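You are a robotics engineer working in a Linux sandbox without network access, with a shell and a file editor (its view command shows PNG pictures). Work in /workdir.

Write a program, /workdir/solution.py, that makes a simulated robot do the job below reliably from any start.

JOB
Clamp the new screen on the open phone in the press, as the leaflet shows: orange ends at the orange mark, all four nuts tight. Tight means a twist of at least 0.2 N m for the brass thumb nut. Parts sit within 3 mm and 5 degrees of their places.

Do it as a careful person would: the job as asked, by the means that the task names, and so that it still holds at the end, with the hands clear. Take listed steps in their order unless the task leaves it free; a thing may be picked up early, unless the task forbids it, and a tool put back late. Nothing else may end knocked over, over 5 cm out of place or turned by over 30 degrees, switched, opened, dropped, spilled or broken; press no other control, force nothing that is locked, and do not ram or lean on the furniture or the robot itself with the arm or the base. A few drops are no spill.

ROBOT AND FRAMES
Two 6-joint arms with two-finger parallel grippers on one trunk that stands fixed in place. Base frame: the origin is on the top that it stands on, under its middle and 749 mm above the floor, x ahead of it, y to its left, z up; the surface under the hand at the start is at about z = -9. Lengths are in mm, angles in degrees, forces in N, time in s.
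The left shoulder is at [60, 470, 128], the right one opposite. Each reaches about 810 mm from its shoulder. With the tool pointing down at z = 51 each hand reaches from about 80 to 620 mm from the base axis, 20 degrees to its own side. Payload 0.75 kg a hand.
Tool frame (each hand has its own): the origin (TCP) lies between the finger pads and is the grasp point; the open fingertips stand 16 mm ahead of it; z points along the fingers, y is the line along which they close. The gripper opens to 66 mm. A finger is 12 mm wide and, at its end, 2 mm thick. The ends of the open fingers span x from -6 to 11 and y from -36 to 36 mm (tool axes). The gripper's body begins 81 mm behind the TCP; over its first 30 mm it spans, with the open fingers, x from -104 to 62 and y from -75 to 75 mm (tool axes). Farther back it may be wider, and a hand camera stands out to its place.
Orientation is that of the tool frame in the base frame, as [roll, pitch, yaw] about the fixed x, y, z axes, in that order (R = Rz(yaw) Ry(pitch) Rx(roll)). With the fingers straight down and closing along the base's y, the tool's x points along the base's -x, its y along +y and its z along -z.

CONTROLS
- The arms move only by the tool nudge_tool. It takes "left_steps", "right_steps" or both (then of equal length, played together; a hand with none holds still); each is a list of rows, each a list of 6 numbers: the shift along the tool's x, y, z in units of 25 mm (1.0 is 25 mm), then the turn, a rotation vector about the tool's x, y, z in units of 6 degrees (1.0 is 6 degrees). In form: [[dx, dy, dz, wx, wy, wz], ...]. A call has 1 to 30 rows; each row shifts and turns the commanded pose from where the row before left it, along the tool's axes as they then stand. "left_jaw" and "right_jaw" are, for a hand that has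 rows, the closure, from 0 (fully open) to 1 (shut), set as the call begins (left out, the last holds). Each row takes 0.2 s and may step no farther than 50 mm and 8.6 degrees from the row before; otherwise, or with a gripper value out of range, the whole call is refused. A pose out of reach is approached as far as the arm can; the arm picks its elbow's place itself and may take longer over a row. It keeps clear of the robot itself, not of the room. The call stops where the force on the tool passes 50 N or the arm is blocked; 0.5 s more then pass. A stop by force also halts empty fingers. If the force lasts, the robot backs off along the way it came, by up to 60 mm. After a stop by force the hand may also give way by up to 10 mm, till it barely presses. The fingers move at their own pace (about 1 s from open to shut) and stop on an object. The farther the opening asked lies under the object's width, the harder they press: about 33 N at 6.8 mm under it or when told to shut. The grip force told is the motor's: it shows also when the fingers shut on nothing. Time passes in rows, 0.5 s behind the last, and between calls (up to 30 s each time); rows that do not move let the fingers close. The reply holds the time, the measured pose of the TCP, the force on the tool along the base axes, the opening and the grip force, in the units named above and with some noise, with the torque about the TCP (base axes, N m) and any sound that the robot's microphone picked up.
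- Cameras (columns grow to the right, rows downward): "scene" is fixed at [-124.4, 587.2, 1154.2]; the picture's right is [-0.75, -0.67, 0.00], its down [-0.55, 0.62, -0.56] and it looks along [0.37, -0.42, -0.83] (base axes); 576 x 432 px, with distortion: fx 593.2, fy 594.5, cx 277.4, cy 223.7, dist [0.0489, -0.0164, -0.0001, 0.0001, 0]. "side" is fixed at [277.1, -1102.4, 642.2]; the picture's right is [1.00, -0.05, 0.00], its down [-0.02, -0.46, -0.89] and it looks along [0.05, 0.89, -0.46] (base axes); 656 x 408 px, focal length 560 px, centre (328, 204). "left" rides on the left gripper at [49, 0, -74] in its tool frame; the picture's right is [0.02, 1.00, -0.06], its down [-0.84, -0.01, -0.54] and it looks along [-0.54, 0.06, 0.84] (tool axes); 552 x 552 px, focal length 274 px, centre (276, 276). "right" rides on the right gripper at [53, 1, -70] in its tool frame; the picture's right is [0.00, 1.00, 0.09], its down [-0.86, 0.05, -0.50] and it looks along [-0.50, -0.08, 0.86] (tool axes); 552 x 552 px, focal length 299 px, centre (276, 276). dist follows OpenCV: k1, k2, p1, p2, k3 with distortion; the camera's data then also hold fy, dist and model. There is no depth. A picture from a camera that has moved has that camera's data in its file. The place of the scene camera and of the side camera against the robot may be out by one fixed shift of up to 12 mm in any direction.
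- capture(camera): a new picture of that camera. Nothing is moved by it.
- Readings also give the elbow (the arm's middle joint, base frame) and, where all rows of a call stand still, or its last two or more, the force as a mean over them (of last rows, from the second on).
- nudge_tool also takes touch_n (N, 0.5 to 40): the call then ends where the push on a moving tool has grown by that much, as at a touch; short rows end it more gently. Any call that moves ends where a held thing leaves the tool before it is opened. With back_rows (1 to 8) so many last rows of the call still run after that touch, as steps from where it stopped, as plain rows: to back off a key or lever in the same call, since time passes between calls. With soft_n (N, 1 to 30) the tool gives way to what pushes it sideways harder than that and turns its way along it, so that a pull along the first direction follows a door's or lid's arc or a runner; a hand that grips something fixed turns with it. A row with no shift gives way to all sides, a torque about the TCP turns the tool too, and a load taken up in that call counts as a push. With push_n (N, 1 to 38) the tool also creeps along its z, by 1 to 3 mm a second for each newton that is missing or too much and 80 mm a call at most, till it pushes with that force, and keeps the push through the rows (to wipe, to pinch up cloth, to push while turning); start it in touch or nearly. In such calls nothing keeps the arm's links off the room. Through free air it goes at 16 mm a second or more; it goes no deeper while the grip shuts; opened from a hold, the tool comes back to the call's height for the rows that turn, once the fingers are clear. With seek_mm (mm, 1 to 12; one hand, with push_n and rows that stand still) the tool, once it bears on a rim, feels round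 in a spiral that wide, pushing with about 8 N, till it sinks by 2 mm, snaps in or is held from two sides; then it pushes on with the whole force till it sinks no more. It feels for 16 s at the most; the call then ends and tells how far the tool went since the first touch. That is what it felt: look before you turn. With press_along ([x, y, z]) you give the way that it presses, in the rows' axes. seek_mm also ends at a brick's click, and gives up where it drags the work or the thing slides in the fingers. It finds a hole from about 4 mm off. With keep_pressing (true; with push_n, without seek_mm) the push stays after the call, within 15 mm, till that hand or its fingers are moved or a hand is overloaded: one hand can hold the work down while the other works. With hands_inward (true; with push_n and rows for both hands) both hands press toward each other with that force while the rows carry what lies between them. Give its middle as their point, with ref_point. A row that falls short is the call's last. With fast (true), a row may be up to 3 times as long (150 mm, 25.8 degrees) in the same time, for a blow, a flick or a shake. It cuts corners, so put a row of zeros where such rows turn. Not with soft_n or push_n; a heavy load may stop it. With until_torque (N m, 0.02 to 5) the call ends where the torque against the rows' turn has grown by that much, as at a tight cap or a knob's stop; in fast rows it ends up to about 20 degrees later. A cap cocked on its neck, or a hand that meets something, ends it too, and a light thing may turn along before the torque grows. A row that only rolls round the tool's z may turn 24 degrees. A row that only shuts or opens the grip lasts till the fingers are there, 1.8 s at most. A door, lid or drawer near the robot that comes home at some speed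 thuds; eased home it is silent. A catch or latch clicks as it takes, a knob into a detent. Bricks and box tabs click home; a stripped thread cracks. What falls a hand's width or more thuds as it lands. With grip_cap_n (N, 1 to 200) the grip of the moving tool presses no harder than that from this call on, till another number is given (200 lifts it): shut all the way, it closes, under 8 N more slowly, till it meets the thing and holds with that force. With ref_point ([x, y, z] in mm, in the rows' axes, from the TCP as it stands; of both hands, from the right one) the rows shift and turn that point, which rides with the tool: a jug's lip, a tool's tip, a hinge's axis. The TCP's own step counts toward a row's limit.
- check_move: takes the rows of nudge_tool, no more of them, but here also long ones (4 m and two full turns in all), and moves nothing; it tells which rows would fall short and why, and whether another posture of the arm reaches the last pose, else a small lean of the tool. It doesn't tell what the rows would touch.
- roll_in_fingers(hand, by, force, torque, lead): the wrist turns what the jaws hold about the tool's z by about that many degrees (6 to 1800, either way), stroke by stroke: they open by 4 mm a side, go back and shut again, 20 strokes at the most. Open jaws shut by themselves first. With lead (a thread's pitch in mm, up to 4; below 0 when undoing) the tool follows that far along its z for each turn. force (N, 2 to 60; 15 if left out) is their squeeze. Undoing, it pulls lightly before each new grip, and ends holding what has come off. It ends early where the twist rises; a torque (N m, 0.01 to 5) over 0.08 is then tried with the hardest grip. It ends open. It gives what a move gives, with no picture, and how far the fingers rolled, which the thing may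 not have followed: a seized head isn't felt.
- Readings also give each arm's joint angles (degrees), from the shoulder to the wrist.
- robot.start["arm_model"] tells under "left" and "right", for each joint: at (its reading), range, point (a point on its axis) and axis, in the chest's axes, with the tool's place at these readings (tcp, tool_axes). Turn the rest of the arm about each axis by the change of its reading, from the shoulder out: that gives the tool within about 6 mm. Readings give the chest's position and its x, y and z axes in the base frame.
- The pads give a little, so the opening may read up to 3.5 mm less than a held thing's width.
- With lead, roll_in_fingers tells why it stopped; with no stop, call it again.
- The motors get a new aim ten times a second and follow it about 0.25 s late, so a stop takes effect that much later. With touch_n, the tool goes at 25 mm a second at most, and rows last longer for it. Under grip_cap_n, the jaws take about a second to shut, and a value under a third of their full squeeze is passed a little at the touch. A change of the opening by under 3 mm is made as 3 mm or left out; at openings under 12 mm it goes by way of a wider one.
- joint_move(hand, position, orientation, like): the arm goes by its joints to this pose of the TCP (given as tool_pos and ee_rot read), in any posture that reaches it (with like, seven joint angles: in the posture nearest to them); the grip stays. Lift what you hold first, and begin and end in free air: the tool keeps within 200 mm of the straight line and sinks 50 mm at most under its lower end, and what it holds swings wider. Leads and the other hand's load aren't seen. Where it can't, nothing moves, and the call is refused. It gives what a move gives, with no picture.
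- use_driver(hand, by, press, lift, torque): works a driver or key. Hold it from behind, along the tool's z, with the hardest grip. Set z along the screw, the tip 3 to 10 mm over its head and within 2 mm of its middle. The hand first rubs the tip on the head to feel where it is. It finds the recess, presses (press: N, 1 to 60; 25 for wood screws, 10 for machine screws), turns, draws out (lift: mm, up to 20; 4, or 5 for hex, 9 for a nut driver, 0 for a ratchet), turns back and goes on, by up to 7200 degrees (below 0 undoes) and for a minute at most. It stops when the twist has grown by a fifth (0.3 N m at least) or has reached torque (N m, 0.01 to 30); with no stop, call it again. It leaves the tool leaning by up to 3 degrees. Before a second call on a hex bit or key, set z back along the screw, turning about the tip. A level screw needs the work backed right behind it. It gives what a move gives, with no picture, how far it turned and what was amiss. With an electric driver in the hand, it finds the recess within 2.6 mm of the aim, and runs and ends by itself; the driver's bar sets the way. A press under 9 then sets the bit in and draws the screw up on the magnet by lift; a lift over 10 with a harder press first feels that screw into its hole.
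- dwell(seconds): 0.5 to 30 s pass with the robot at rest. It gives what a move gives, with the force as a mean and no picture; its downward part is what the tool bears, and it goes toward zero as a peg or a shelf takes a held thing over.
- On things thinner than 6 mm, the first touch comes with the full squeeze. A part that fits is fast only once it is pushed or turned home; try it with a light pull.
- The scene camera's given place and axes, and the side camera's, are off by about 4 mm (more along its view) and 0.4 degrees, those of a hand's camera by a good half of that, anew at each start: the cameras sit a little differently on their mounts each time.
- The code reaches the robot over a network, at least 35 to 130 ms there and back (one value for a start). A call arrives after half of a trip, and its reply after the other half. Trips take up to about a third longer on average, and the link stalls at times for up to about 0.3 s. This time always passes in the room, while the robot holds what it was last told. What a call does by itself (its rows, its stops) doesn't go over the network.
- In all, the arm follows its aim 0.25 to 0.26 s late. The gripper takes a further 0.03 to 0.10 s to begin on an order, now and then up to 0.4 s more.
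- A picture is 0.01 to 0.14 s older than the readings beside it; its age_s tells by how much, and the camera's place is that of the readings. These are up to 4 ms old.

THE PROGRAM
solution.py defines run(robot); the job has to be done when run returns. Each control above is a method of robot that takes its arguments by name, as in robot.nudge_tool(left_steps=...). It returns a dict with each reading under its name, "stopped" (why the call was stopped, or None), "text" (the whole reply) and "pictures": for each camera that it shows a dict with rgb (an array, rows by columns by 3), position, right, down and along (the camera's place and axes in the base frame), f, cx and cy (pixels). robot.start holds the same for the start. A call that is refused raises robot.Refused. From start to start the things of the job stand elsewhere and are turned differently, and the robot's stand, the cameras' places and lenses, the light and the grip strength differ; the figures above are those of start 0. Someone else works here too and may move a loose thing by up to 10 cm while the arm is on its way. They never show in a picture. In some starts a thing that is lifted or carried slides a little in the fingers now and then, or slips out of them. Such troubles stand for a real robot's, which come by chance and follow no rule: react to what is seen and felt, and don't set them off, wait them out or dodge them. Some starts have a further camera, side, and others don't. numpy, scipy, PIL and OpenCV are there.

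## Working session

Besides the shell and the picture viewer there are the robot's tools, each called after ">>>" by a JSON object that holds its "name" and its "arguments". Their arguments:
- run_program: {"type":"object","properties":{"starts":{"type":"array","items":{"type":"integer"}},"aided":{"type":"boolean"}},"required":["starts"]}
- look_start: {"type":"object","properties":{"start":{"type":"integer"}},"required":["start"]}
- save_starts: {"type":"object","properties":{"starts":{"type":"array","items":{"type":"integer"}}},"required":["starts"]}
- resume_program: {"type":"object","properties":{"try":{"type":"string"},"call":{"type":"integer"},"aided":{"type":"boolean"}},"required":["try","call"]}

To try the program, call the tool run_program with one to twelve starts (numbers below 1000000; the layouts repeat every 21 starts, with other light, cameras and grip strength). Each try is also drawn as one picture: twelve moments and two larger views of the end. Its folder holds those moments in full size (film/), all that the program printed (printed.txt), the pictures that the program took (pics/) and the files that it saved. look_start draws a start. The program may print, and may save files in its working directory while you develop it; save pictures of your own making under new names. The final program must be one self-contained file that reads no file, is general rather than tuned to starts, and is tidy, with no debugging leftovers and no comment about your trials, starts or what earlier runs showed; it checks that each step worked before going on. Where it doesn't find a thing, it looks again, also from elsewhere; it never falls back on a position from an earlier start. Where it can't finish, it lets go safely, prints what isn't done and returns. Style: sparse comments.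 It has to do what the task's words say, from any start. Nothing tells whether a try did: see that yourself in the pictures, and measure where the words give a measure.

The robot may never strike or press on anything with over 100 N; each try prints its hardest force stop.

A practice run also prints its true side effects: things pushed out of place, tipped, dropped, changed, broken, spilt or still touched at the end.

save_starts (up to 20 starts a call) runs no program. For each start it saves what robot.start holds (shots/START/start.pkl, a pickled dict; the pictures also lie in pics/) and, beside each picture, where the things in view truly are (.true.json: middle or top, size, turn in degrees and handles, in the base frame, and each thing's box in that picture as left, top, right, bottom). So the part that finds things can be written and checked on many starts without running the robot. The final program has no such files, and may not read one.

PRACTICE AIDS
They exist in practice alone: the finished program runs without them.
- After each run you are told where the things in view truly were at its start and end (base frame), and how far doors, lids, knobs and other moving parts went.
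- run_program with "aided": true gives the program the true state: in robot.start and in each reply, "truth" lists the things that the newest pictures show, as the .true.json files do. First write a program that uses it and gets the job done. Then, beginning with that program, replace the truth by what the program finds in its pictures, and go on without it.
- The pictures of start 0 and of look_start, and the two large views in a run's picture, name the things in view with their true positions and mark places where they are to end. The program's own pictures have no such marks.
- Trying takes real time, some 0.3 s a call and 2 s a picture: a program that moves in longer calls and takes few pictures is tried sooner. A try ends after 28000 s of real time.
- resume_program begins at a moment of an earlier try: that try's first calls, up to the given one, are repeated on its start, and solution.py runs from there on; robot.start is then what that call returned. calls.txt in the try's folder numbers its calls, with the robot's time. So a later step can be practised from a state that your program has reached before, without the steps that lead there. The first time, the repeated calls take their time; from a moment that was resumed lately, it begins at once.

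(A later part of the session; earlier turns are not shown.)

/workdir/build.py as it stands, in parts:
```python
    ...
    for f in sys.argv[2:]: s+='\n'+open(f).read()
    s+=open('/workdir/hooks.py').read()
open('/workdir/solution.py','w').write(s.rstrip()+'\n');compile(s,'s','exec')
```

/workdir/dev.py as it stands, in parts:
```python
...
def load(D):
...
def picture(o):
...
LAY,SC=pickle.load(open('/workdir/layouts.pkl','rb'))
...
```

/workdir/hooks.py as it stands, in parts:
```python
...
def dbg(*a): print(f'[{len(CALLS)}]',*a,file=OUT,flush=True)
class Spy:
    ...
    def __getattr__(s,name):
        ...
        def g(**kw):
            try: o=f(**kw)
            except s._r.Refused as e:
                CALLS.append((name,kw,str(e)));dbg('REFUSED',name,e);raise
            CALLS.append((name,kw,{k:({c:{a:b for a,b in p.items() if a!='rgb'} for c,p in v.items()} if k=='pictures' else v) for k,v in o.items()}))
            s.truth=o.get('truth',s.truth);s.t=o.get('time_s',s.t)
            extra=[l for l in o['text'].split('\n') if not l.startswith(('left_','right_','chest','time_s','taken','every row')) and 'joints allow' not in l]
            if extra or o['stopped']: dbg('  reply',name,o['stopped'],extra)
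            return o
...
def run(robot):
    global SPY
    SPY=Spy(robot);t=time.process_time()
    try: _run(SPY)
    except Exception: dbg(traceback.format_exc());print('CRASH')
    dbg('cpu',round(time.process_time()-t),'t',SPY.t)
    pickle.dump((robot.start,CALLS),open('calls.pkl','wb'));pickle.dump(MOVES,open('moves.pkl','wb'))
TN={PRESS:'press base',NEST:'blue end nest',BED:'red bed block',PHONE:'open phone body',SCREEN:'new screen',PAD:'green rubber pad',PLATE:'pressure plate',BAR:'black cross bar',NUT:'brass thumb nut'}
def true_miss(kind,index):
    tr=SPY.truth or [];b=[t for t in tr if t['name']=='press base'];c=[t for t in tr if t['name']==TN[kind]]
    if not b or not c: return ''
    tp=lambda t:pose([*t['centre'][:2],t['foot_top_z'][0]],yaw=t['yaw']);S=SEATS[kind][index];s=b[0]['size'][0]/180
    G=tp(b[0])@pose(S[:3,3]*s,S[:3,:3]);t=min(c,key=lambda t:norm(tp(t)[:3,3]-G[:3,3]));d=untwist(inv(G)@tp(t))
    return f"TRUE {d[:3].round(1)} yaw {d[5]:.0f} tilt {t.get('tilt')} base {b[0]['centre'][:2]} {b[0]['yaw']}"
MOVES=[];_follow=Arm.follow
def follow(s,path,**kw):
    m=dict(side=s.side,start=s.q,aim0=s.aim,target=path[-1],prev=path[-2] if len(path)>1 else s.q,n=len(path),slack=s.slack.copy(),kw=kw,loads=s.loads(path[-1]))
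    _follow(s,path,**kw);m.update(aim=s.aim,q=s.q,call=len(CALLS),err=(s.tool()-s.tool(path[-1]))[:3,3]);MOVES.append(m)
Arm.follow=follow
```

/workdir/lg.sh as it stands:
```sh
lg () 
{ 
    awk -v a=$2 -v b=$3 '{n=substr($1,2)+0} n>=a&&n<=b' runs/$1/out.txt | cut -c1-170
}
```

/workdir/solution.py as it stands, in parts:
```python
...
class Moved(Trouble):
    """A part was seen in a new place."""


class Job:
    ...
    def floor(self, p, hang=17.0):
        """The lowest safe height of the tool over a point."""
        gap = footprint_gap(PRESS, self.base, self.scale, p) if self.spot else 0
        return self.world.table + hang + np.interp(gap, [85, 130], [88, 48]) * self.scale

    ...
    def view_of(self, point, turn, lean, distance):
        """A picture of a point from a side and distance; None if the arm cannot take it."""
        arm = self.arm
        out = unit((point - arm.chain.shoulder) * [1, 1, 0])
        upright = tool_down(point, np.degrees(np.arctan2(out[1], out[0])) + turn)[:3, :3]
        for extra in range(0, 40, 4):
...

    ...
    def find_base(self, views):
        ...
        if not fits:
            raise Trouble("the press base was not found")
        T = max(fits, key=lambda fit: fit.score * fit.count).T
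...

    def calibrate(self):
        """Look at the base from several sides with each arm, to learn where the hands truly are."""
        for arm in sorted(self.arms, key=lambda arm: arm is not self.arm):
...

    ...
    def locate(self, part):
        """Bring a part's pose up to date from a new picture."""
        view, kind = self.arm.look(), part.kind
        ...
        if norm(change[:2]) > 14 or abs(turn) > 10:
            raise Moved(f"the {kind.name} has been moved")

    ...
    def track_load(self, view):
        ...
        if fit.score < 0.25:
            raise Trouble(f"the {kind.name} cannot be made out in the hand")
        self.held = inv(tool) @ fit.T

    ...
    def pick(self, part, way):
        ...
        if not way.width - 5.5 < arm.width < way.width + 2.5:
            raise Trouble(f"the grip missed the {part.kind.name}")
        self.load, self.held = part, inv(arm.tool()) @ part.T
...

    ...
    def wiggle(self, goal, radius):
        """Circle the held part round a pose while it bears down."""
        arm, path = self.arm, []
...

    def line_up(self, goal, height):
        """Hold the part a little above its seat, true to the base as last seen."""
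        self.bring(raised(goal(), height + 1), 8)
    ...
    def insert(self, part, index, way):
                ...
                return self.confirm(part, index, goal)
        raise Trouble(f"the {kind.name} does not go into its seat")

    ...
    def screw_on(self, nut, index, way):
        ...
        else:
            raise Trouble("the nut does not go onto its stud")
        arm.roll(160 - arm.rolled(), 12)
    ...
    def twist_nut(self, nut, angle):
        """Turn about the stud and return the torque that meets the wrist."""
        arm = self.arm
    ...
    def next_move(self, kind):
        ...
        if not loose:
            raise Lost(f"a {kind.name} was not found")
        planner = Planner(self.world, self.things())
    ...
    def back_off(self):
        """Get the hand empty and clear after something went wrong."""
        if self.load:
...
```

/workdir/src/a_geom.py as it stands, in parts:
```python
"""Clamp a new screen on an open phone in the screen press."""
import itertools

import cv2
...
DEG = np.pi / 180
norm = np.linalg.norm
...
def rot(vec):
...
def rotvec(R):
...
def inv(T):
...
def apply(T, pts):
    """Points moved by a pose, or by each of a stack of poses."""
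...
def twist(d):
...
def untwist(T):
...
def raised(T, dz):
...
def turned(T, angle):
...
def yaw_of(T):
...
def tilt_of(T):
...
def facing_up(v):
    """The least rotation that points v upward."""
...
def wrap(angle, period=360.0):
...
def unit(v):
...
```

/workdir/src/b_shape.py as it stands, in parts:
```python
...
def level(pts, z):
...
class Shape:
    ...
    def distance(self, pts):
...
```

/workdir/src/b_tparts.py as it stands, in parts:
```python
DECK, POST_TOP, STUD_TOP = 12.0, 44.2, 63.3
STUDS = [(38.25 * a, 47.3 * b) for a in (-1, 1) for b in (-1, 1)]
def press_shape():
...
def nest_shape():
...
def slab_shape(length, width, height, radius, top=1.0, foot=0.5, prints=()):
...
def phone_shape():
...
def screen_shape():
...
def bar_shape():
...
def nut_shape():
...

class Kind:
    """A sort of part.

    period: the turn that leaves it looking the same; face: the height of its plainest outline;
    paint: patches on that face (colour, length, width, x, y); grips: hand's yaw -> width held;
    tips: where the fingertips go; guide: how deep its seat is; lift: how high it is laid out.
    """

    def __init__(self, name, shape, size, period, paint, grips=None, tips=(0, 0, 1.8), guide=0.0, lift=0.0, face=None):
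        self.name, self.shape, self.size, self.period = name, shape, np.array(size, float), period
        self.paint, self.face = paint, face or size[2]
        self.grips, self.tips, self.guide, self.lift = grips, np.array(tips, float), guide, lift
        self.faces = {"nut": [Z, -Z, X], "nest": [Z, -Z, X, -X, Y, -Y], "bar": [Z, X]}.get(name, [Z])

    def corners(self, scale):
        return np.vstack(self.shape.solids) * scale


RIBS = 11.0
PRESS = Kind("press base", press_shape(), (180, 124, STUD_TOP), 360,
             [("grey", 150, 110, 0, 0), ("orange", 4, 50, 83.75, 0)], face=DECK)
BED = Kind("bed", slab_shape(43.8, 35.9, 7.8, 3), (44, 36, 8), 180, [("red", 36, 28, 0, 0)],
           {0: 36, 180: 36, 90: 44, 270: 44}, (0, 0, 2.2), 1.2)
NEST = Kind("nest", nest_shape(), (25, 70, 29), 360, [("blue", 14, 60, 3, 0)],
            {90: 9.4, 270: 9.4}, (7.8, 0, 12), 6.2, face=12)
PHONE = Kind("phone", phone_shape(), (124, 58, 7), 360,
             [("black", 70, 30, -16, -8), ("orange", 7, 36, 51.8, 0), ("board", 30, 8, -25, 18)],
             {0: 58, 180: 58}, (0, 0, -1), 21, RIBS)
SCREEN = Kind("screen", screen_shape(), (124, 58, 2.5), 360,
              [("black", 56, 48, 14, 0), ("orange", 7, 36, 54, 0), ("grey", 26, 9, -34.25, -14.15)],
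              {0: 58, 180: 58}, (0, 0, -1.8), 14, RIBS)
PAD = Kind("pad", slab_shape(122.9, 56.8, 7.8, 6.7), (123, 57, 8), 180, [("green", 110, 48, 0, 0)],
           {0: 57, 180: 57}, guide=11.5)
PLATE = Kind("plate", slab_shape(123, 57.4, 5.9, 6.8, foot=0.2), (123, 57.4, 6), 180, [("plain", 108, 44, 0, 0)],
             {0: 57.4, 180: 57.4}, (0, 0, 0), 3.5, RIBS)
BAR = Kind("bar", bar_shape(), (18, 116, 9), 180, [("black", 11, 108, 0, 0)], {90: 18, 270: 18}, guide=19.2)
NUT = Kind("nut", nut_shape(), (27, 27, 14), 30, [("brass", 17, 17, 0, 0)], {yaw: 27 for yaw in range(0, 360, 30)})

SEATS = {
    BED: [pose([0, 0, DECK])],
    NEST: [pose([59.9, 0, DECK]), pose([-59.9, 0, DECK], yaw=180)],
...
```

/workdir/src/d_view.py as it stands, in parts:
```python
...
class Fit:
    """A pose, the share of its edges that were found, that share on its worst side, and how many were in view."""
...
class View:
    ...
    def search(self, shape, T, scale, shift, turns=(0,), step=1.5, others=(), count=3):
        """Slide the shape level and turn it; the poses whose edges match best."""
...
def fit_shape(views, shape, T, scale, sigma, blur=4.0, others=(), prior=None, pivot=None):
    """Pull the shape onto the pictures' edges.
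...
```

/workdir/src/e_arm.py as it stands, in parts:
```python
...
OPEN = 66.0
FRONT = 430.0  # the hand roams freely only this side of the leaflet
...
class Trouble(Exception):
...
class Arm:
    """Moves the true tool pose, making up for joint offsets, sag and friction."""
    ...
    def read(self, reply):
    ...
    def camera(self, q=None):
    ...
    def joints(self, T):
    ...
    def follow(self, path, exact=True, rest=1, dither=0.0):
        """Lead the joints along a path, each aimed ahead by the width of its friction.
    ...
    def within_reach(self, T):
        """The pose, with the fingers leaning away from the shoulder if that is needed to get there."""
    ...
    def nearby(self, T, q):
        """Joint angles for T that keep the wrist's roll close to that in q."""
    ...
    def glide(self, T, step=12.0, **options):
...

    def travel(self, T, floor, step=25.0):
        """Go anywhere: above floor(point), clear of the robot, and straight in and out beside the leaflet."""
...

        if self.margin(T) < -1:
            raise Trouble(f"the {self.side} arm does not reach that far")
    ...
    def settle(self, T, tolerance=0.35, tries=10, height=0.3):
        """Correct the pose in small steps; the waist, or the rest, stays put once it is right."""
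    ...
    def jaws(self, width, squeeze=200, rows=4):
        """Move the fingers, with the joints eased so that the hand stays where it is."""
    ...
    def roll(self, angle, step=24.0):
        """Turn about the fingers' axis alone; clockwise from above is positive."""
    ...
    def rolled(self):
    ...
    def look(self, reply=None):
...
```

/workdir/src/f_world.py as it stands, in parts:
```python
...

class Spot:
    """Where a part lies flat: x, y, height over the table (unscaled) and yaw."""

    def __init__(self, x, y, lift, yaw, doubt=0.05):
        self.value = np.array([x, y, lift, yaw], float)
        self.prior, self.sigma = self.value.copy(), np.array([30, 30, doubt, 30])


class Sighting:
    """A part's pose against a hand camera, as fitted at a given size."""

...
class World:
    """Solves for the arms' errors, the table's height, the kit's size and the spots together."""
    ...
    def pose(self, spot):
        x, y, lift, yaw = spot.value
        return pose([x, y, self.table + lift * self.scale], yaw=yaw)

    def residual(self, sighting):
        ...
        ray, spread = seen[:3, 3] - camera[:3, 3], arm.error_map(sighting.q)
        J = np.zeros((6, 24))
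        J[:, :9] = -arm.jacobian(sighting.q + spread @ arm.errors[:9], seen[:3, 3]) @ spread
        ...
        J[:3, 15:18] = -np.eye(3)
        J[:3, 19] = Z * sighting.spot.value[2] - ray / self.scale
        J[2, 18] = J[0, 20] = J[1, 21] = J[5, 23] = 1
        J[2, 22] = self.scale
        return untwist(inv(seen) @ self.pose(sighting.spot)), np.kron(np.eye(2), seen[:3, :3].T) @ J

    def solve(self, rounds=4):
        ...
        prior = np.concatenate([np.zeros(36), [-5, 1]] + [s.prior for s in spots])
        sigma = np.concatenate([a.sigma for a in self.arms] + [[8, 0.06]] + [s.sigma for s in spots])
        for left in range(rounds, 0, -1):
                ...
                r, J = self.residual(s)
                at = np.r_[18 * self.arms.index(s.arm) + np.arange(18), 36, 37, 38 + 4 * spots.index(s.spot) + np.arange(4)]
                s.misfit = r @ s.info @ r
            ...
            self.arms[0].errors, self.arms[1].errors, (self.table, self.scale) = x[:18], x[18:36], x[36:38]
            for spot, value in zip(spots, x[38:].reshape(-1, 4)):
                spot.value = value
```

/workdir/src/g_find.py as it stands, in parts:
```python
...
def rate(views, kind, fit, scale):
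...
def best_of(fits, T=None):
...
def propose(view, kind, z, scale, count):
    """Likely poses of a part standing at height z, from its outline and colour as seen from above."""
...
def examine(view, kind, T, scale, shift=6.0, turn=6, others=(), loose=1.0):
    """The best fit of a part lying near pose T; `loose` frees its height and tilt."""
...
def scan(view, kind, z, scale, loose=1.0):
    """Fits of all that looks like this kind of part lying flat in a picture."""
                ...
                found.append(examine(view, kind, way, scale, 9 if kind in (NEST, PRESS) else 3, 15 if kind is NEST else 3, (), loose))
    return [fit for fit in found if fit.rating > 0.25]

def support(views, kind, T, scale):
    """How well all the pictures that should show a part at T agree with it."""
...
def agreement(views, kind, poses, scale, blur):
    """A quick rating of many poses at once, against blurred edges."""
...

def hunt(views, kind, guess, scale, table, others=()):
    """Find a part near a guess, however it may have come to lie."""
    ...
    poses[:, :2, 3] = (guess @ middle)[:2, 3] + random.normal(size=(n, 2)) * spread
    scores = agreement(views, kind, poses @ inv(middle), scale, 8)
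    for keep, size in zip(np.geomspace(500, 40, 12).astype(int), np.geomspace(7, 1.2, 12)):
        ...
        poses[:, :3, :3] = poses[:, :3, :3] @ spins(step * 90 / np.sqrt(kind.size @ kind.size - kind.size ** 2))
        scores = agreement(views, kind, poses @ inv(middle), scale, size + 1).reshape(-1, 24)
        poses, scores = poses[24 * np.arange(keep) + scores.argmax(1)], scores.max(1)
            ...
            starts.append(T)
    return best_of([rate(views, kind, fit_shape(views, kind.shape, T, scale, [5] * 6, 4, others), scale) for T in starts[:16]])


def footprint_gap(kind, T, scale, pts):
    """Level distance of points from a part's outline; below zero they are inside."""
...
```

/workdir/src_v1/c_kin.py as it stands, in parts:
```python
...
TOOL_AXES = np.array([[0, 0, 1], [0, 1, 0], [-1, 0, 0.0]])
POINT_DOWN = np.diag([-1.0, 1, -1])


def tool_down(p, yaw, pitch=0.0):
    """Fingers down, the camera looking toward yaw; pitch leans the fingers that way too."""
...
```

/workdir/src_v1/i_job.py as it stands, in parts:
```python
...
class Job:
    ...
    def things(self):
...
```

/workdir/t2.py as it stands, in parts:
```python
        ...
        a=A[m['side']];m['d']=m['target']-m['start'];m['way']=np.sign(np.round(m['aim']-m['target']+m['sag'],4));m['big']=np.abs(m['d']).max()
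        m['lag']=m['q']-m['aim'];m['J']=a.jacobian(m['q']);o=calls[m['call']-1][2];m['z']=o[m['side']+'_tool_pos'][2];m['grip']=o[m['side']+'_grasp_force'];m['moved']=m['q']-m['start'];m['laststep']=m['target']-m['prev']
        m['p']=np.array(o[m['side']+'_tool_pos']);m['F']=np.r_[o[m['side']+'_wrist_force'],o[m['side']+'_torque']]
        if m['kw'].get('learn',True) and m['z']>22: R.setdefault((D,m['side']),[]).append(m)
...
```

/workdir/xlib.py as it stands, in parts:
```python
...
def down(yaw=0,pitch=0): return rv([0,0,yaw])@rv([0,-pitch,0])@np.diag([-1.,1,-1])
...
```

```bash
cd /workdir && python3 - <<'E'
s=open('src/b_tparts.py').read()
a=s.index('class Kind:')
s=s[:a]+'''class Kind:
    """A sort of part.

    period: the turn that leaves it looking the same; face: the height of its plainest outline;
    paint: patches on that face (colour, length, width, x, y); grips: hand's yaw -> width held;
    tips: where the fingertips go; guide: how deep its seat is; drop: how far above it is let go;
    lift: how high it is laid out; holds: (closing axis, point) by which it is stood up again.
    """

    def __init__(self, name, shape, size, period, paint, grips=None, tips=(0, 0, 1.8), guide=0.0, drop=0.0,
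                 lift=0.0, face=None, squeeze=20, holds=()):
        self.name, self.shape, self.size, self.period = name, shape, np.array(size, float), period
        self.paint, self.face, self.grips, self.tips = paint, face or size[2], grips, np.array(tips, float)
        self.guide, self.drop, self.lift, self.squeeze, self.holds = guide, drop, lift, squeeze, holds
        self.faces = {"nut": [Z, -Z, X], "nest": [Z, -Z, X, -X, Y, -Y], "bar": [Z, X]}.get(name, [Z])

    def corners(self, scale):
        return np.vstack(self.shape.solids) * scale

    def middle(self, T, scale):
        return apply(T, Z * self.size[2] * scale / 2)


RIBS, FULL_GRIP = 11.0, 200
PRESS = Kind("press base", press_shape(), (180, 124, STUD_TOP), 360,
             [("grey", 150, 110, 0, 0), ("orange", 4, 50, 83.75, 0)], face=DECK)
BED = Kind("bed", slab_shape(43.8, 35.9, 7.8, 3), (44, 36, 8), 180, [("red", 36, 28, 0, 0)],
           {0: 36, 180: 36, 90: 44, 270: 44}, (0, 0, 2.2), guide=1.2)
NEST = Kind("nest", nest_shape(), (25, 70, 29), 360, [("blue", 14, 60, 3, 0)],
            {90: 9.4, 270: 9.4}, (7.8, 0, 12), guide=6, face=12, holds=[(X, (0, 0, 4)), (Z, (7, 0, 14.5))])
PHONE = Kind("phone", phone_shape(), (124, 58, 7), 360,
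             [("black", 70, 30, -16, -8), ("orange", 7, 36, 51.8, 0), ("board", 30, 8, -25, 18)],
             {0: 58, 180: 58}, (0, 0, -1), guide=20.5, lift=RIBS)
SCREEN = Kind("screen", screen_shape(), (124, 58, 2.5), 360,
              [("black", 56, 48, 14, 0), ("orange", 7, 36, 54, 0), ("grey", 26, 9, -34.25, -14.15)],
              {0: 58, 180: 58}, (0, 0, -1.8), guide=13.5, drop=1, lift=RIBS)
PAD = Kind("pad", slab_shape(122.9, 56.8, 7.8, 6.7), (123, 57, 8), 180, [("green", 110, 48, 0, 0)],
           {0: 57, 180: 57}, guide=11, drop=2, squeeze=8)
PLATE = Kind("plate", slab_shape(123, 57.4, 5.9, 6.8, foot=0.2), (123, 57.4, 6), 180, [("plain", 108, 44, 0, 0)],
             {0: 57.4, 180: 57.4}, (0, 0, 0), guide=3, lift=RIBS)
BAR = Kind("bar", bar_shape(), (18, 116, 9), 180, [("black", 11, 108, 0, 0)], {90: 18, 270: 18}, guide=18.5)
NUT = Kind("nut", nut_shape(), (27, 27, 14), 30, [("brass", 17, 17, 0, 0)], {yaw: 27 for yaw in range(0, 360, 30)},
           squeeze=FULL_GRIP, holds=[(rot(Z * yaw) @ Y, (0, 0, 9)) for yaw in range(0, 180, 30)])

SEATS = {  # in the leaflet's order; +x is the orange end of the base, the phone and the screen
    BED: [pose([0, 0, 12.7])],
    NEST: [pose([59.9, 0, 12.7]), pose([-59.9, 0, 12.7], yaw=180)],
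    PHONE: [pose([0, 0, 21])],
    SCREEN: [pose([0, 0, 28.1])],
    PAD: [pose([0, 0, 30.7])],
    PLATE: [pose([0, 0, 38])],
    BAR: [pose([x, 0, 44.9]) for x in (-38.25, 38.25)],
    NUT: [pose([x, y, STUD_TOP]) for x, y in STUDS],
}


'''
open('src/b_tparts.py','w').write(s)
E
cat > src/h_plan.py <<'E'
# ---------------------------------------------------------------- choosing grips

STYLES = sorted((abs(pitch) + 0.7 * abs(slide) + abs(lean), pitch, slide, lean) for pitch, slide, lean in itertools.product(
    (0, 8, -8, 15, -15, 22, -22, 30, -30), (0, 18, -18, 36, -36), (0, 9, -9, 18, -18)))
LEAFLET_X, LEAFLET_Y, LEAFLET_SLOPE = 470.0, (-300.0, 255.0), 0.7
HOVER = STUD_TOP + 14


class Part:
    def __init__(self, kind, T):
        self.kind, self.T = kind, T
        self.seat = None  # which seat it is in
        self.failed = []  # grips that went wrong
        self.wound, self.tight = 0.0, False

    @property
    def done(self):
        return self.tight if self.kind is NUT else self.seat is not None


class Way:
    """An arm, its grip (the tool's pose in the part's frame) and the pose to bring the part to.

    With a lean, the fingers come in aslant and the part takes on that slant as they close.
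    """

    def __init__(self, cost=np.inf, arm=None, grip=None, width=0.0, goal=None, key=None, lean=np.eye(4)):
        self.cost, self.arm, self.grip, self.width, self.goal, self.key, self.lean = cost, arm, grip, width, goal, key, lean


def hand_points(opening):
    """Points on the fingers and under the gripper's body, in the tool frame."""
    up, across, out = np.array(list(itertools.product(np.linspace(0, 1, 16), np.linspace(0, 1, 6), (0, 0.5, 1)))).T
    pts = np.vstack([np.c_[-5 - 15 * up + across * (16 + 32 * up), opening / 2 + out * (2 + 21 * up), 15.5 - 75 * up],
                     *itertools.product(range(-30, 31, 15), np.linspace(0, 42 + opening / 2, 6), [-75]),
                     *itertools.product(range(-105, 76, 15), (0, 15, 30), [-78]),
                     *itertools.product((40, 55, 70), (0, 20), [-62])])
    return np.vstack([pts, pts * [1, -1, 1]])


def opening_for(width):
    return min(OPEN, width + 14)


def lowest_tip(T, opening=0.0):
    return apply(T, list(itertools.product((-2, 9), (-opening / 2, opening / 2), [14.8])))[:, 2].min()


class Planner:
    def __init__(self, world, things, keep_off):
        self.world, self.things, self.keep_off, self.scale = world, things, keep_off, world.scale
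        self.known = {}

    def grip(self, part, yaw, width, pitch, slide, lean):
        """The grip and its lean, both in the part's frame."""
        heading = rot(Z * yaw) @ X
        tips = part.kind.tips * self.scale + heading * slide
        if abs(part.T[2, 3] - self.world.table - part.kind.lift * self.scale) > 3.5 and tilt_of(part.T) < 4:
            tips[2] = max(tips[2], -0.5)
        T = tool_down(0 * Z, yaw, pitch) @ inv(PADS)
        grip = pose(tips - Z * lowest_tip(T)) @ T
        leaning = pose(tips, rot(heading * lean)) @ pose(-tips)
        return raised(grip, max(0, self.world.table - 1.5 - lowest_tip(part.T @ leaning @ grip, width + 8))), leaning

    def stance(self, arm, T, rise, opening, part):
        """The cost of having the tool at T and rising from there."""
        key = (arm, part, T.round(1).tobytes(), opening)
        if key not in self.known:
            margin = min(arm.margin(T), arm.margin(raised(T, rise)))
            self.known[key] = np.inf if margin < 0.4 else max(0, 12 - margin) + self.crowding(arm, T, opening, part)
        return self.known[key]

    def leaflet_depth(self, pts):
        """How far points reach into the room where the leaflet may stand."""
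        x, y, height = (pts - Z * self.world.table).T
        return max(0, np.min([0.4 * (x - LEAFLET_SLOPE * height - LEAFLET_X), y - LEAFLET_Y[0], LEAFLET_Y[1] - y], 0).max())

    def crowding(self, arm, T, opening, part):
        body, pts = apply(T, -140 * Z)[:2], apply(T, hand_points(opening))
        out = body - arm.chain.shoulder[:2]
        gap = min([pts[:, 2].min() - self.world.table + 7]
                  + [thing.kind.shape.distance(apply(inv(thing.T), pts) / self.scale) for thing in self.things
                     if thing is not part and norm((thing.T - T)[:2, 3]) < 250])
        return (3 * max(0, 178 + 30 * abs(unit(out) @ T[:2, 1]) - norm(out)) + 0.5 * max(0, 160 - norm(body))
                + max(0, 25 - arm.joints(T)[4]) * 3 + max(0, self.leaflet_depth(pts) - self.leaflet_depth(T[None, :3, 3] + 20 * X))
                + 4 * np.clip(4 - gap, 0, 10) + 12 * max(0, -2 - gap))

    def landing(self, arm, part, goal, grip, width):
        T = goal @ grip
        if part.kind is NUT and goal[2, 3] > self.world.table + 30:
            slant = norm(rotvec(arm.within_reach(T) @ inv(T)))
            T = arm.within_reach(T)
            if slant > 6.5 or tilt_of(T @ pose(R=POINT_DOWN)) > 6.5 or arm.sign * arm.joints(T)[5] > 20:
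                return np.inf
            outward = unit((goal - self.things[0].T)[:2, 3])
            return 4 * slant + 3 + 3 * outward @ T[:2, 0] + self.stance(arm, T, 0, width + 10, part)
        rise = max(40, self.world.table + HOVER * self.scale - goal[2, 3])
        return self.stance(arm, T, rise, min(OPEN, width + 7), part)

    @staticmethod
    def distrust(part, key):
        return sum(15 * (key == other) + 5 * (key[:2] == other[:2]) for other in part.failed)

    def best_way(self, part, goal, limit=np.inf):
        best, kind = Way(limit), part.kind
        for (cost, *style), arm, (yaw, width) in itertools.product(STYLES, self.world.arms, kind.grips.items()):
            key, width, (_, slide, lean) = (arm, yaw, *style), width * self.scale, style
            cost += self.distrust(part, key)
            if cost >= best.cost or abs(slide) > max(0, kind.size.max() / 2 - 20) or width * abs(lean) * DEG > kind.size[2] / 2:
                continue
            grip, leaning = self.grip(part, yaw, width, *style)
            cost += self.stance(arm, part.T @ leaning @ grip, 50, opening_for(width), part)
            for turn in range(0, 360, kind.period):
                if cost < best.cost:
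                    total = cost + self.landing(arm, part, goal @ pose(yaw=turn), grip, width)
                    if total < best.cost:
                        best = Way(total, arm, grip, width, goal @ pose(yaw=turn), key, leaning)
        return best

    def free_spots(self, part):
        """Places on the table with room round them, the roomiest first."""
        grid = level(list(itertools.product(range(160, 411, 15), range(-200, 401, 15))), self.world.table)
        gaps = [footprint_gap(thing.kind, thing.T, self.scale, grid) for thing in self.things if thing is not part]
        gaps += [norm(grid[:, :2] - p[:2], axis=1) - 100 for p in self.keep_off]
        gaps += [norm(grid[:, :2] - arm.chain.shoulder[:2], axis=1) - 170 for arm in self.world.arms]
        room, spots = np.min(gaps, 0) - norm(part.kind.size[:2]) / 2, []
        for i in np.argsort(-room):
            if (room[i] > 12 or not spots) and all(norm(grid[i] - spot) > 50 for spot in spots):
                spots.append(grid[i])
        return spots

    def best_stopover(self, part, goal):
        """The way to a free spot from which the part can be taken on to its goal."""
        best, start, failed = Way(), part.T, part.failed
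        for rank, (spot, yaw) in enumerate(itertools.product(self.free_spots(part), range(0, part.kind.period, 90))):
            part.T, part.failed = pose(spot, yaw=yaw), []
            onward = self.best_way(part, goal, min(60, best.cost - 5 - 0.5 * rank))
            part.T, part.failed = start, failed
            if onward.arm:
                first = self.best_way(part, pose(spot, yaw=yaw), best.cost - 5 - onward.cost)
                if first.arm:
                    best, first.cost = first, first.cost + onward.cost
        return best

    def best_tumble(self, part):
        """The way to give a fallen part a quarter turn toward standing upright."""
        best, kind, spots = Way(), part.kind, self.free_spots(part)[:8]
        up = max(kind.faces, key=lambda face: face @ part.T[2, :3])
        for (k, (axis, point)), way_round, arm, (first, second) in itertools.product(
                enumerate(kind.holds), (1, -1), self.world.arms, [(-38, 45), (45, -38), (0, 0)]):
            across, key = axis * way_round, (arm, k, way_round, first)
            ahead = np.cross(across, up)
            if abs(across @ up) > 0.1 or np.sign(second) * ahead[2] < -0.5:
                continue
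            frame = pose(np.multiply(point, self.scale), np.c_[ahead, across, up])
            width = norm(kind.size * axis) * self.scale
            grip = frame @ tool_down(0 * Z, 0, first) @ inv(PADS)
            grip = pose(up * max(0, self.world.table + 1.5 - lowest_tip(part.T @ grip))) @ grip
            cost = 70 * (first == 0) + self.distrust(part, key) + self.stance(arm, part.T @ grip, 50, opening_for(width), part)
            for (rank, spot), yaw in itertools.product(enumerate(spots), range(0, 360, 45)):
                if cost + rank < best.cost:
                    goal = pose(spot, rot(Z * yaw) @ rot(Y * (first - second))) @ inv(frame)
                    goal = raised(goal, spot[2] - apply(goal, kind.corners(self.scale))[:, 2].min())
                    total = cost + rank + self.stance(arm, goal @ grip, 50, width + 8, part)
                    if total < best.cost:
                        best = Way(total, arm, grip, width, goal, key)
        return best


E
python3 - <<'E'
s=open('/workdir/src/c_kin.py').read()
s=s.replace("POINT_DOWN = np.diag([-1.0, 1, -1])\n","POINT_DOWN = np.diag([-1.0, 1, -1])\nPADS = pose([2, 0, 10.5])  # where the fingertips hold a part, in the tool frame\n")
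open('/workdir/src/c_kin.py','w').write(s)
E
. ./lg.sh; grep -h -A200 "MOVE nut" runs/017_start13/out.txt | head -60 | cut -c1-220
```

```text
[436] === MOVE nut [392.41 256.8   -1.51] 0 left (0, 0) 0.0 705.1
[439] locate nut 0.68 0.68 62 [-0.15  1.26  0.7   0.   -0.09 -0.  ]
[441] locate nut 0.72 0.72 63 [ 0.16  0.45  0.98  0.   -0.08  0.  ]
[446] locate nut 0.73 0.73 64 [-0.67 -0.24  0.85 -0.01 -0.12 -0.  ]
[448] at grasp [-0.32 -0.04  0.59  0.    0.08  0.15] [-4.9, 2.7, 0.0]
[449] width 27.0 27.8
[451] load 0.71 0.71 44 [-1.03 -0.37  0.7  -0.03  1.21 -0.  ] 27.0
[453] base 0.67 106 [-0.59  0.77  0.37 -0.05  0.1  -0.24]
[453] load 0.7 0.7 44 [ 0.12  0.01 -0.02 -0.27 -0.27  0.  ] 27.0
[455] base 0.72 97 [ 0.37 -0.29 -0.88 -0.   -0.46  0.19]
[455] load 0.72 0.72 44 [ 0.12  0.07 -0.14 -0.16 -0.04  0.  ] 27.0
[461] lined up [-0.73 -0.07  2.93 -0.12 -0.05 -0.  ]
[462] nut down [-0.01 -0.12 -2.28 -0.26  0.07 -0.04] TRUE [ 0.3  0.7 -2.8] yaw -58 tilt 0 base [256.0, 83.0] 169.0
[468] regrip 26.3 3.5 TRUE [ 0.3  0.7 -3.8] yaw 40 tilt 0 base [256.0, 83.0] 169.0
[474] regrip 27.0 4.4 TRUE [ 0.3  0.7 -4.8] yaw 81 tilt 0 base [256.0, 83.0] 169.0
[480] regrip 27.0 5.3 TRUE [ 0.3  0.7 -4.8] yaw 122 tilt 0 base [256.0, 83.0] 169.0
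[485] regrip 26.3 6.2 TRUE [ 0.3  0.7 -5.8] yaw 163 tilt 0 base [256.0, 83.0] 169.0
[499] stroke [0.04, 0.03, 0.08, 0.08, 0.05, 0.07, 0.01, 0.12, 0.06, 0.07, 0.05, 0.03, 0.12, 0.06]
[503] regrip 26.6 6.9 TRUE [ 0.3  0.7 -6.8] yaw -117 tilt 0 base [256.0, 83.0] 169.0
[517] stroke [0.06, 0.08, 0.09, 0.07, 0.09, 0.0, 0.06, 0.09, 0.05, 0.08, 0.02, 0.04, 0.04, 0.08]
[522] regrip 27.0 7.7 TRUE [ 0.3  0.7 -7.8] yaw -35 tilt 0 base [256.0, 83.0] 169.0
[542] tight? 1760.0 [0.08, 0.07, 0.07, 0.07, 0.1, 0.07, 0.07, 0.06, 0.06, 0.09, 0.09, 0.29] [0.01, 0.27, 0.27, 0.29, 0.29, 0.37, 0.38, 0.39] 26.3 TRUE [ 0.3  0.7 -8.8] yaw 76 tilt 0 base [256.0, 83.0] 169.0
[544] === MOVE nut [237.33 198.41  -1.51] 1 left (30, 0) 0.0 896.7
[548] locate nut 0.75 0.75 62 [ 1.98 -2.53  0.58  0.02 -0.03  0.  ]
[550] locate nut 0.68 0.68 64 [ 0.11 -0.05  0.71  0.   -0.04 -0.  ]
[553] locate nut 0.71 0.71 65 [-0.67 -0.21  0.74  0.07 -0.1  -0.  ]
[554] at grasp [-0.21 -0.41  0.17  0.02 -0.09 -0.39] [1.3, 0.9, 1.9]
[555] width 27.0 27.8
[557] load 0.67 0.67 45 [-0.55 -1.33  0.85 -0.06  1.11 -0.  ] 27.0
[559] base 0.62 75 [ 0.69 -1.19  0.73 -0.26 -0.45  0.02]
[559] load 0.81 0.81 45 [ 0.1  -0.07  0.1   0.    0.11 -0.  ] 27.0
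[561] base 0.56 64 [-0.72  0.08 -0.32  0.1  -0.24 -0.3 ]
[561] load 0.86 0.86 45 [ 0.06 -0.05 -0.06 -0.    0.05 -0.  ] 27.0
[567] lined up [ 0.59  0.72  1.58  0.11 -0.35  0.19]
[568] nut down [ 1.03  1.28 -0.21  0.36 -0.37  0.18] TRUE [-1.6  0.9 -0.8] yaw -141 tilt 1 base [256.0, 83.0] 169.0
[569] wiggled [ 0.26  0.35 -2.11  0.43 -0.26 -0.22] TRUE [ 0.8 -0.7 -3.8] yaw -127 tilt 6 base [256.0, 83.0] 169.0
[575] regrip 27.0 3.5 TRUE [ 0.8 -0.7 -2.8] yaw 82 tilt 0 base [256.0, 83.0] 169.0
[581] regrip 26.3 4.4 TRUE [ 0.8 -0.7 -3.8] yaw 123 tilt 0 base [256.0, 83.0] 169.0
[585] regrip 27.0 5.3 TRUE [ 0.8 -0.7 -4.8] yaw 163 tilt 0 base [256.0, 83.0] 169.0
[591] regrip 26.6 6.2 TRUE [ 0.8 -0.7 -5.8] yaw -156 tilt 0 base [256.0, 83.0] 169.0
[605] stroke [0.05, 0.1, 0.09, 0.08, 0.08, 0.07, 0.06, 0.09, 0.05, 0.1, 0.11, 0.04, 0.06, 0.04]
[610] regrip 27.0 6.9 TRUE [ 0.8 -0.7 -6.8] yaw -75 tilt 0 base [256.0, 83.0] 169.0
[624] stroke [0.1, 0.04, 0.07, 0.04, 0.08, 0.08, 0.07, 0.06, 0.07, 0.06, 0.09, 0.05, 0.07, 0.06]
[629] regrip 26.3 7.7 TRUE [ 0.8 -0.7 -6.8] yaw 5 tilt 0 base [256.0, 83.0] 169.0
[643] stroke [0.06, 0.09, 0.06, 0.07, 0.06, 0.08, 0.09, 0.07, 0.08, 0.05, 0.06, 0.03, 0.05, 0.06]
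[648] regrip 26.6 8.5 TRUE [ 0.8 -0.7 -7.8] yaw 84 tilt 0 base [256.0, 83.0] 169.0
[664] tight? 1960.0 [0.05, 0.04, 0.06, 0.07, 0.07, 0.05, 0.12, 0.32] [0.24, 0.33, 0.35, 0.38, 0.38, 0.43, 0.45, 0.47] 26.3 TRUE [ 0.8 -0.7 -8.8] yaw -77 tilt 0 base [256.0, 83.0] 169.0
[666] === MOVE nut [319.35 341.    -1.51] 3 left (240, 0) 1.9 1121.4
[669] locate nut 0.74 0.74 62 [ 4.3  -0.02  0.55 -0.04  0.03 -0.  ]
[671] locate nut 0.73 0.73 64 [ 0.26  0.91  0.75 -0.02 -0.01  0.  ]
[676] locate nut 0.71 0.71 64 [ 0.46  0.66  0.41 -0.03 -0.01  0.  ]
[678] at grasp [ 0.08 -0.72 -0.89  0.16 -0.21 -0.15] [3.9, -0.1, -3.4]
[679] width 27.0 27.8
[680]   reply nudge_tool stopped in row 7 (left hand): the held thing left the tool; the commanded pose is now the measured one ['stopped in row 7 (left hand): the held thing left the tool; the commanded pose is now the 
[680] TROUBLE the left arm stopped (stopped in row 7 (left hand): the held thing left the tool; the commanded pose is now the measured one)
[684] === MOVE nut [456.19 362.93  -1.51] 2 left (210, 0) 3.0 1146.3
[687] locate nut 0.78 0.78 61 [ 3.42  1.19  0.26 -0.02  0.01  0.  ]
[689] locate nut 0.62 0.62 63 [ 0.51  0.4   0.81 -0.04  0.04  0.  ]
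[694] locate nut 0.61 0.61 65 [ 0.67  0.51  1.15 -0.1   0.11 -0.  ]
[695] at grasp [ 0.52 -0.02  0.57 -0.01  0.06 -0.34] [0.3, -0.7, 1.7]
```

```bash
cd /workdir && python3 - <<'E'
s=open('src/h_plan.py').read()
s=s.replace('''        for (k, (axis, point)), way_round''','''        last_turn = any(abs(np.cross(axis, up)[2]) > 0.9 for axis, _ in kind.holds)
        for (k, (axis, point)), way_round''').replace("or np.sign(second) * ahead[2] < -0.5:","or (last_turn and second and np.sign(second) * ahead[2] < 0.5):")
open('src/h_plan.py','w').write(s)
s=open('src/g_find.py').read()
a=s.index('def hunt(');b=s.index('    scores = agreement(views, kind, poses @ inv(middle), scale, 8)')
s=s[:a]+'''def hunt(views, kind, guess, scale, table, others=(), known=()):
    """Find a part near a guess, however it may have come to lie; `known` are the places of its twins."""
    random, n = np.random.default_rng(), 30000
    middle, corners = pose(Z * kind.size[2] * scale / 2), kind.corners(scale)

    def spins(sigma):
        return Rotation.from_rotvec(random.normal(size=(len(sigma), 3)) * sigma, degrees=True).as_matrix()

    def fresh(pts):
        return np.all([norm(pts[..., :2] - guess[:2, 3], axis=-1) < 170] + [norm(pts - p, axis=-1) > 18 for p in known], 0)

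    def judge(poses, blur):
        return agreement(views, kind, poses @ inv(middle), scale, blur) * fresh(poses[:, :3, 3])

    spread, tilted = np.exp(random.uniform(1.8, 4, (n, 1))), random.random((n, 1)) < 0.6
    poses = np.tile(np.eye(4), (n, 1, 1))
    upright = spins(tilted * [18, 18, 0]) @ spins(spread * Z * (1 + 9 * (random.random((n, 1)) < 0.4))) @ rot(Z * yaw_of(guess))
    poses[:, :3, :3] = upright @ random.choice([np.eye(3)] + [facing_up(face) for face in kind.faces], n)
    lifts = np.where(tilted[:, 0], random.uniform(0, 1, n) ** 2 * 60, random.choice([0, 0, RIBS, DECK, 44, 53], n))
    poses[:, 2, 3] = table + lifts * scale - apply(poses @ inv(middle), corners)[..., 2].min(1)
    poses[:, :2, 3] = (guess @ middle)[:2, 3] + random.normal(size=(n, 2)) * spread
    rays = [(view.T[:3, 3], apply(T, Z * kind.face * scale)) for view in views for T in propose(view, kind, table, scale, 6)
            if fresh(kind.middle(T, scale))]
    if rays:
        eye, mark = random.choice(rays, n // 2).swapaxes(0, 1)
        share = (poses[::2, 2, 3] - eye[:, 2]) / (mark - eye)[:, 2]
        poses[::2, :2, 3] = (eye + share[:, None] * (mark - eye))[:, :2] + random.normal(size=(n // 2, 2)) * 6
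    scores = judge(poses, 8)
'''+s[b:].split('\n',1)[1]
s=s.replace("scores = agreement(views, kind, poses @ inv(middle), scale, size + 1).reshape(-1, 24)","scores = judge(poses, size + 1).reshape(-1, 24)")
s=s.replace('''    return best_of([rate(views, kind, fit_shape(views, kind.shape, T, scale, [5] * 6, 4, others), scale) for T in starts[:16]])''',
'''    flat = [fit.T for view in views for fit in scan(view, kind, table + kind.lift * scale / 2, scale, 3) if fresh(kind.middle(fit.T, scale))]
    fits = [fit_shape(views, kind.shape, T, scale, [5] * 6, 4, others) for T in starts[:16] + flat + [guess]]
    return best_of([rate(views, kind, fit, scale) for fit in fits], guess)''')
s=s.replace("if fit.rating > 0.25]","if fit.rating > 0.15]")
open('src/g_find.py','w').write(s)
E
cat > src/i_job.py <<'E'
# ---------------------------------------------------------------- knowing what is where

SURVEY = {  # x, y, z, yaw, pitch
    "right": [(200, -200, 240, 0, 0), (270, -260, 240, -85, 0), (330, -250, 240, 0, 0), (410, -160, 230, 0, 15),
              (380, -20, 230, 10, 10), (270, -60, 220, 60, 5)],
    "left": [(420, 330, 230, 0, 20), (350, 400, 240, 0, 0), (260, 380, 240, -45, -10), (110, 250, 240, -90, -10),
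             (150, 180, 240, -70, 5), (240, 220, 240, 0, 0), (380, 150, 230, 0, 10), (280, 100, 220, -60, 5)]}
BASE_VIEWS = [(0, 0, 230), (0, 25, 200), (80, 12, 210), (-80, 12, 210), (-150, 25, 200)]  # turn, lean, distance
CLOSE_VIEWS = [(-100, 0, 200), (0, 15, 190), (100, 0, 200)]
KIT_Y = (-345, 510)  # other kits lie beyond


class Lost(Trouble):
    """A part, or else the base, is not where it was."""

    def __init__(self, part=None):
        super().__init__(f"the {(part.kind if part else PRESS).name} is not where it was")
        self.part = part


class Moved(Trouble):
    """A part was seen in a new place."""


class Bench:
    def __init__(self, robot):
        self.arms = [Arm(robot, "right"), Arm(robot, "left")]
        self.world = World(self.arms)
        self.arm = self.spot = None
        self.load = self.held = self.grasped = None  # the part in the hand; its pose there, now and at first
        self.parts, self.hints, self.rest = [], [], []

    @property
    def scale(self):
        return self.world.scale

    @property
    def base(self):
        return self.world.pose(self.spot)

    def seat_pose(self, kind, index, like=None):
        """A seat, turned as near to the pose `like` as the part's symmetry allows."""
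        seat = SEATS[kind][index]
        T = self.base @ pose(seat[:3, 3] * self.scale, seat[:3, :3])
        return T if like is None else T @ pose(yaw=kind.period * round(yaw_of(inv(T) @ like) / kind.period))

    def of_kind(self, kind):
        return [part for part in self.parts if part.kind is kind]

    def missing(self, kind):
        return len(self.of_kind(kind)) < len(SEATS[kind])

    def free_seats(self, kind):
        return [i for i in range(len(SEATS[kind])) if all(part.seat != i for part in self.of_kind(kind))]

    def things(self):
        return [Part(PRESS, self.base)] + self.parts

    def in_the_way(self, T, skip=None):
        """The base and the parts that may hide something at T."""
        return [(PRESS.shape, self.base)] + [
            (part.kind.shape, self.arm.tool() @ self.held if part is self.load else part.T) for part in self.parts
            if part is not skip and (part is self.load or norm((part.T - T)[:2, 3]) < 130)]

    # ---- moving about

    def floor(self, p, hang=17.0):
        """The lowest safe height of the tool over a point."""
        gap = footprint_gap(PRESS, self.base, self.scale, p) if self.spot else 0
        tops = [apply(part.T, part.kind.corners(self.scale))[:, 2].max() + 15 for part in self.parts
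                if part is not self.load and norm(part.T[:2, 3] - p[:2]) < 150]
        return hang + max(tops + [self.world.table + np.interp(gap, [85, 130], [88, 48]) * self.scale])

    def park(self, arm):
        arm.travel(tool_down([300, -470 * arm.sign, 230], 0), self.floor, 40)

    def use(self, arm):
        if arm is not self.arm:
            self.park(self.arms[1 - self.arms.index(arm)])
            self.arm = arm

    def view_of(self, point, turn, lean, distance):
        """A picture of a point from a side and distance; None if the arm cannot take it."""
        arm = self.arm
        out = unit((point - arm.chain.shoulder) * [1, 1, 0])
        upright = tool_down(point, np.degrees(np.arctan2(out[1], out[0])) + turn)[:3, :3]
        for extra in range(0, 40, 4):
            R = rot(np.cross(out, Z) * (lean + extra)) @ upright
            T = pose(arm.clear(point - R @ (arm.mount[:3, 3] + np.array([-0.33, 0, 0.94]) * distance), self.floor), R)
            if arm.margin(T) > 3:
                try:
                    arm.travel(T, self.floor, 40)
                except Trouble:
                    break
                return arm.look()
        return None

    def look_around(self):
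        views = []
        for arm in sorted(self.arms, key=lambda arm: arm is not self.arm):
            self.use(arm)
            arm.jaws(OPEN)
            for x, y, z, yaw, pitch in SURVEY[arm.side]:
                shift = np.random.uniform(-1, 1, 2) * 20 * bool(self.spot)
                try:
                    arm.travel(tool_down([x, y, z + shift[0]], yaw + shift[1], pitch), self.floor, 40)
                except Trouble:
                    continue
                views.append(arm.look())
        return views

    # ---- the base

    def move_base(self, T):
        for part in self.parts:
            if part.seat is not None:
                part.T = pose([*T[:2, 3], self.world.table], yaw=yaw_of(T)) @ inv(self.base) @ part.T
        self.spot = Spot(*T[:2, 3], yaw_of(T))

    def find_base(self, views):
        fits = [fit for view in views for fit in scan(view, PRESS, self.world.table, self.scale, 5)]
        if fits:
            self.move_base(max(fits, key=lambda fit: fit.rating ** 3 * fit.count).T)
        return bool(fits)

    def calibrate(self):
        """Look at the base from several sides with each arm, to learn where the hands truly are."""
        for arm in sorted(self.arms, key=lambda arm: arm is not self.arm):
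            self.use(arm)
            for attempt in range(3):
                seen = []
                for turn, lean, distance in BASE_VIEWS:
                    view = self.view_of(self.base[:3, 3] + 15 * Z, turn + 20 * attempt, lean, distance)
                    fit = examine(view, PRESS, self.base, self.scale, 30, 9, loose=4) if view else Fit(self.base)
                    dbg('calib', arm.side, round(fit.score, 2), round(float(fit.rating), 2))
                    if fit.score > 0.42:
                        fit = fit_shape([view], PRESS.shape, fit.T, self.scale, [5, 5, 8, 4, 4, 4], 2)
                        seen.append(Sighting(self.spot, view, fit, self.scale))
                        self.world.sightings.append(seen[-1])
                        self.world.solve()
                    elif view:
                        self.find_base([view])
                dbg('misfit', np.array([s.misfit for s in seen]), self.world.table, self.scale)
                if sum(sighting.misfit < 25 and sighting.spot is self.spot for sighting in seen) >= 4:
                    break
                self.world.sightings = [sighting for sighting in self.world.sightings if sighting not in seen]
                self.world.solve()
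                self.move_base(self.base)
            else:
                return False
        return True

    def track_base(self, view, anew=False):
        """Measure the loose base again, as this arm sees it from here; tells how far it has moved."""
        others, before = self.in_the_way(self.base)[1:], self.base
        fit = examine(view, PRESS, before, self.scale, 3, 0, others)
        for shift, turn, enough in ((18, 12, 0.5), (60, 24, 0.4)):
            if fit.score < enough:
                fit = best_of([fit, examine(view, PRESS, before, self.scale, shift, turn, others)])
        change = untwist(inv(before) @ fit.T)
        dbg('base', round(fit.score, 2), round(float(fit.rating), 2), round(fit.count), change)
        if fit.score < 0.33 + 0.1 * (norm(change[:2]) > 6):
            raise Lost()
        if anew or norm(change[:2]) > 1.5 or abs(change[5]) > 0.7:
            self.spot = Spot(*fit.T[:2, 3], yaw_of(fit.T))
        self.world.sightings.append(Sighting(self.spot, view, fit, self.scale))
        self.world.solve(3)
        view.T = view.arm.camera(view.q)
        for part in self.parts:
            if part.seat is not None:
                part.T = self.base @ inv(before) @ part.T
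        return norm(change[:2]) + abs(change[5])

    # ---- the parts

    def take_stock(self, views):
        """Find the parts that are missing; doubtful finds become hints."""
        for view in views:
            view.T = view.arm.camera(view.q)
        rated = []
        for kind in filter(self.missing, SEATS):
            z, guesses = self.world.table + kind.lift * self.scale, []
            for fit in sorted((fit for view in views for fit in scan(view, kind, z, self.scale)), key=lambda fit: -fit.rating):
                T = pose([*fit.T[:2, 3], z], yaw=yaw_of(fit.T))
                if KIT_Y[0] < T[1, 3] < KIT_Y[1] and all(
                        norm((T - other)[:2, 3]) > 7 or abs(wrap(yaw_of(inv(T) @ other), kind.period)) > 20 for other in guesses):
                    guesses.append(T)
            rated += [(support(views, kind, T, self.scale), kind, T) for T in guesses[:20]]
        self.hints = []
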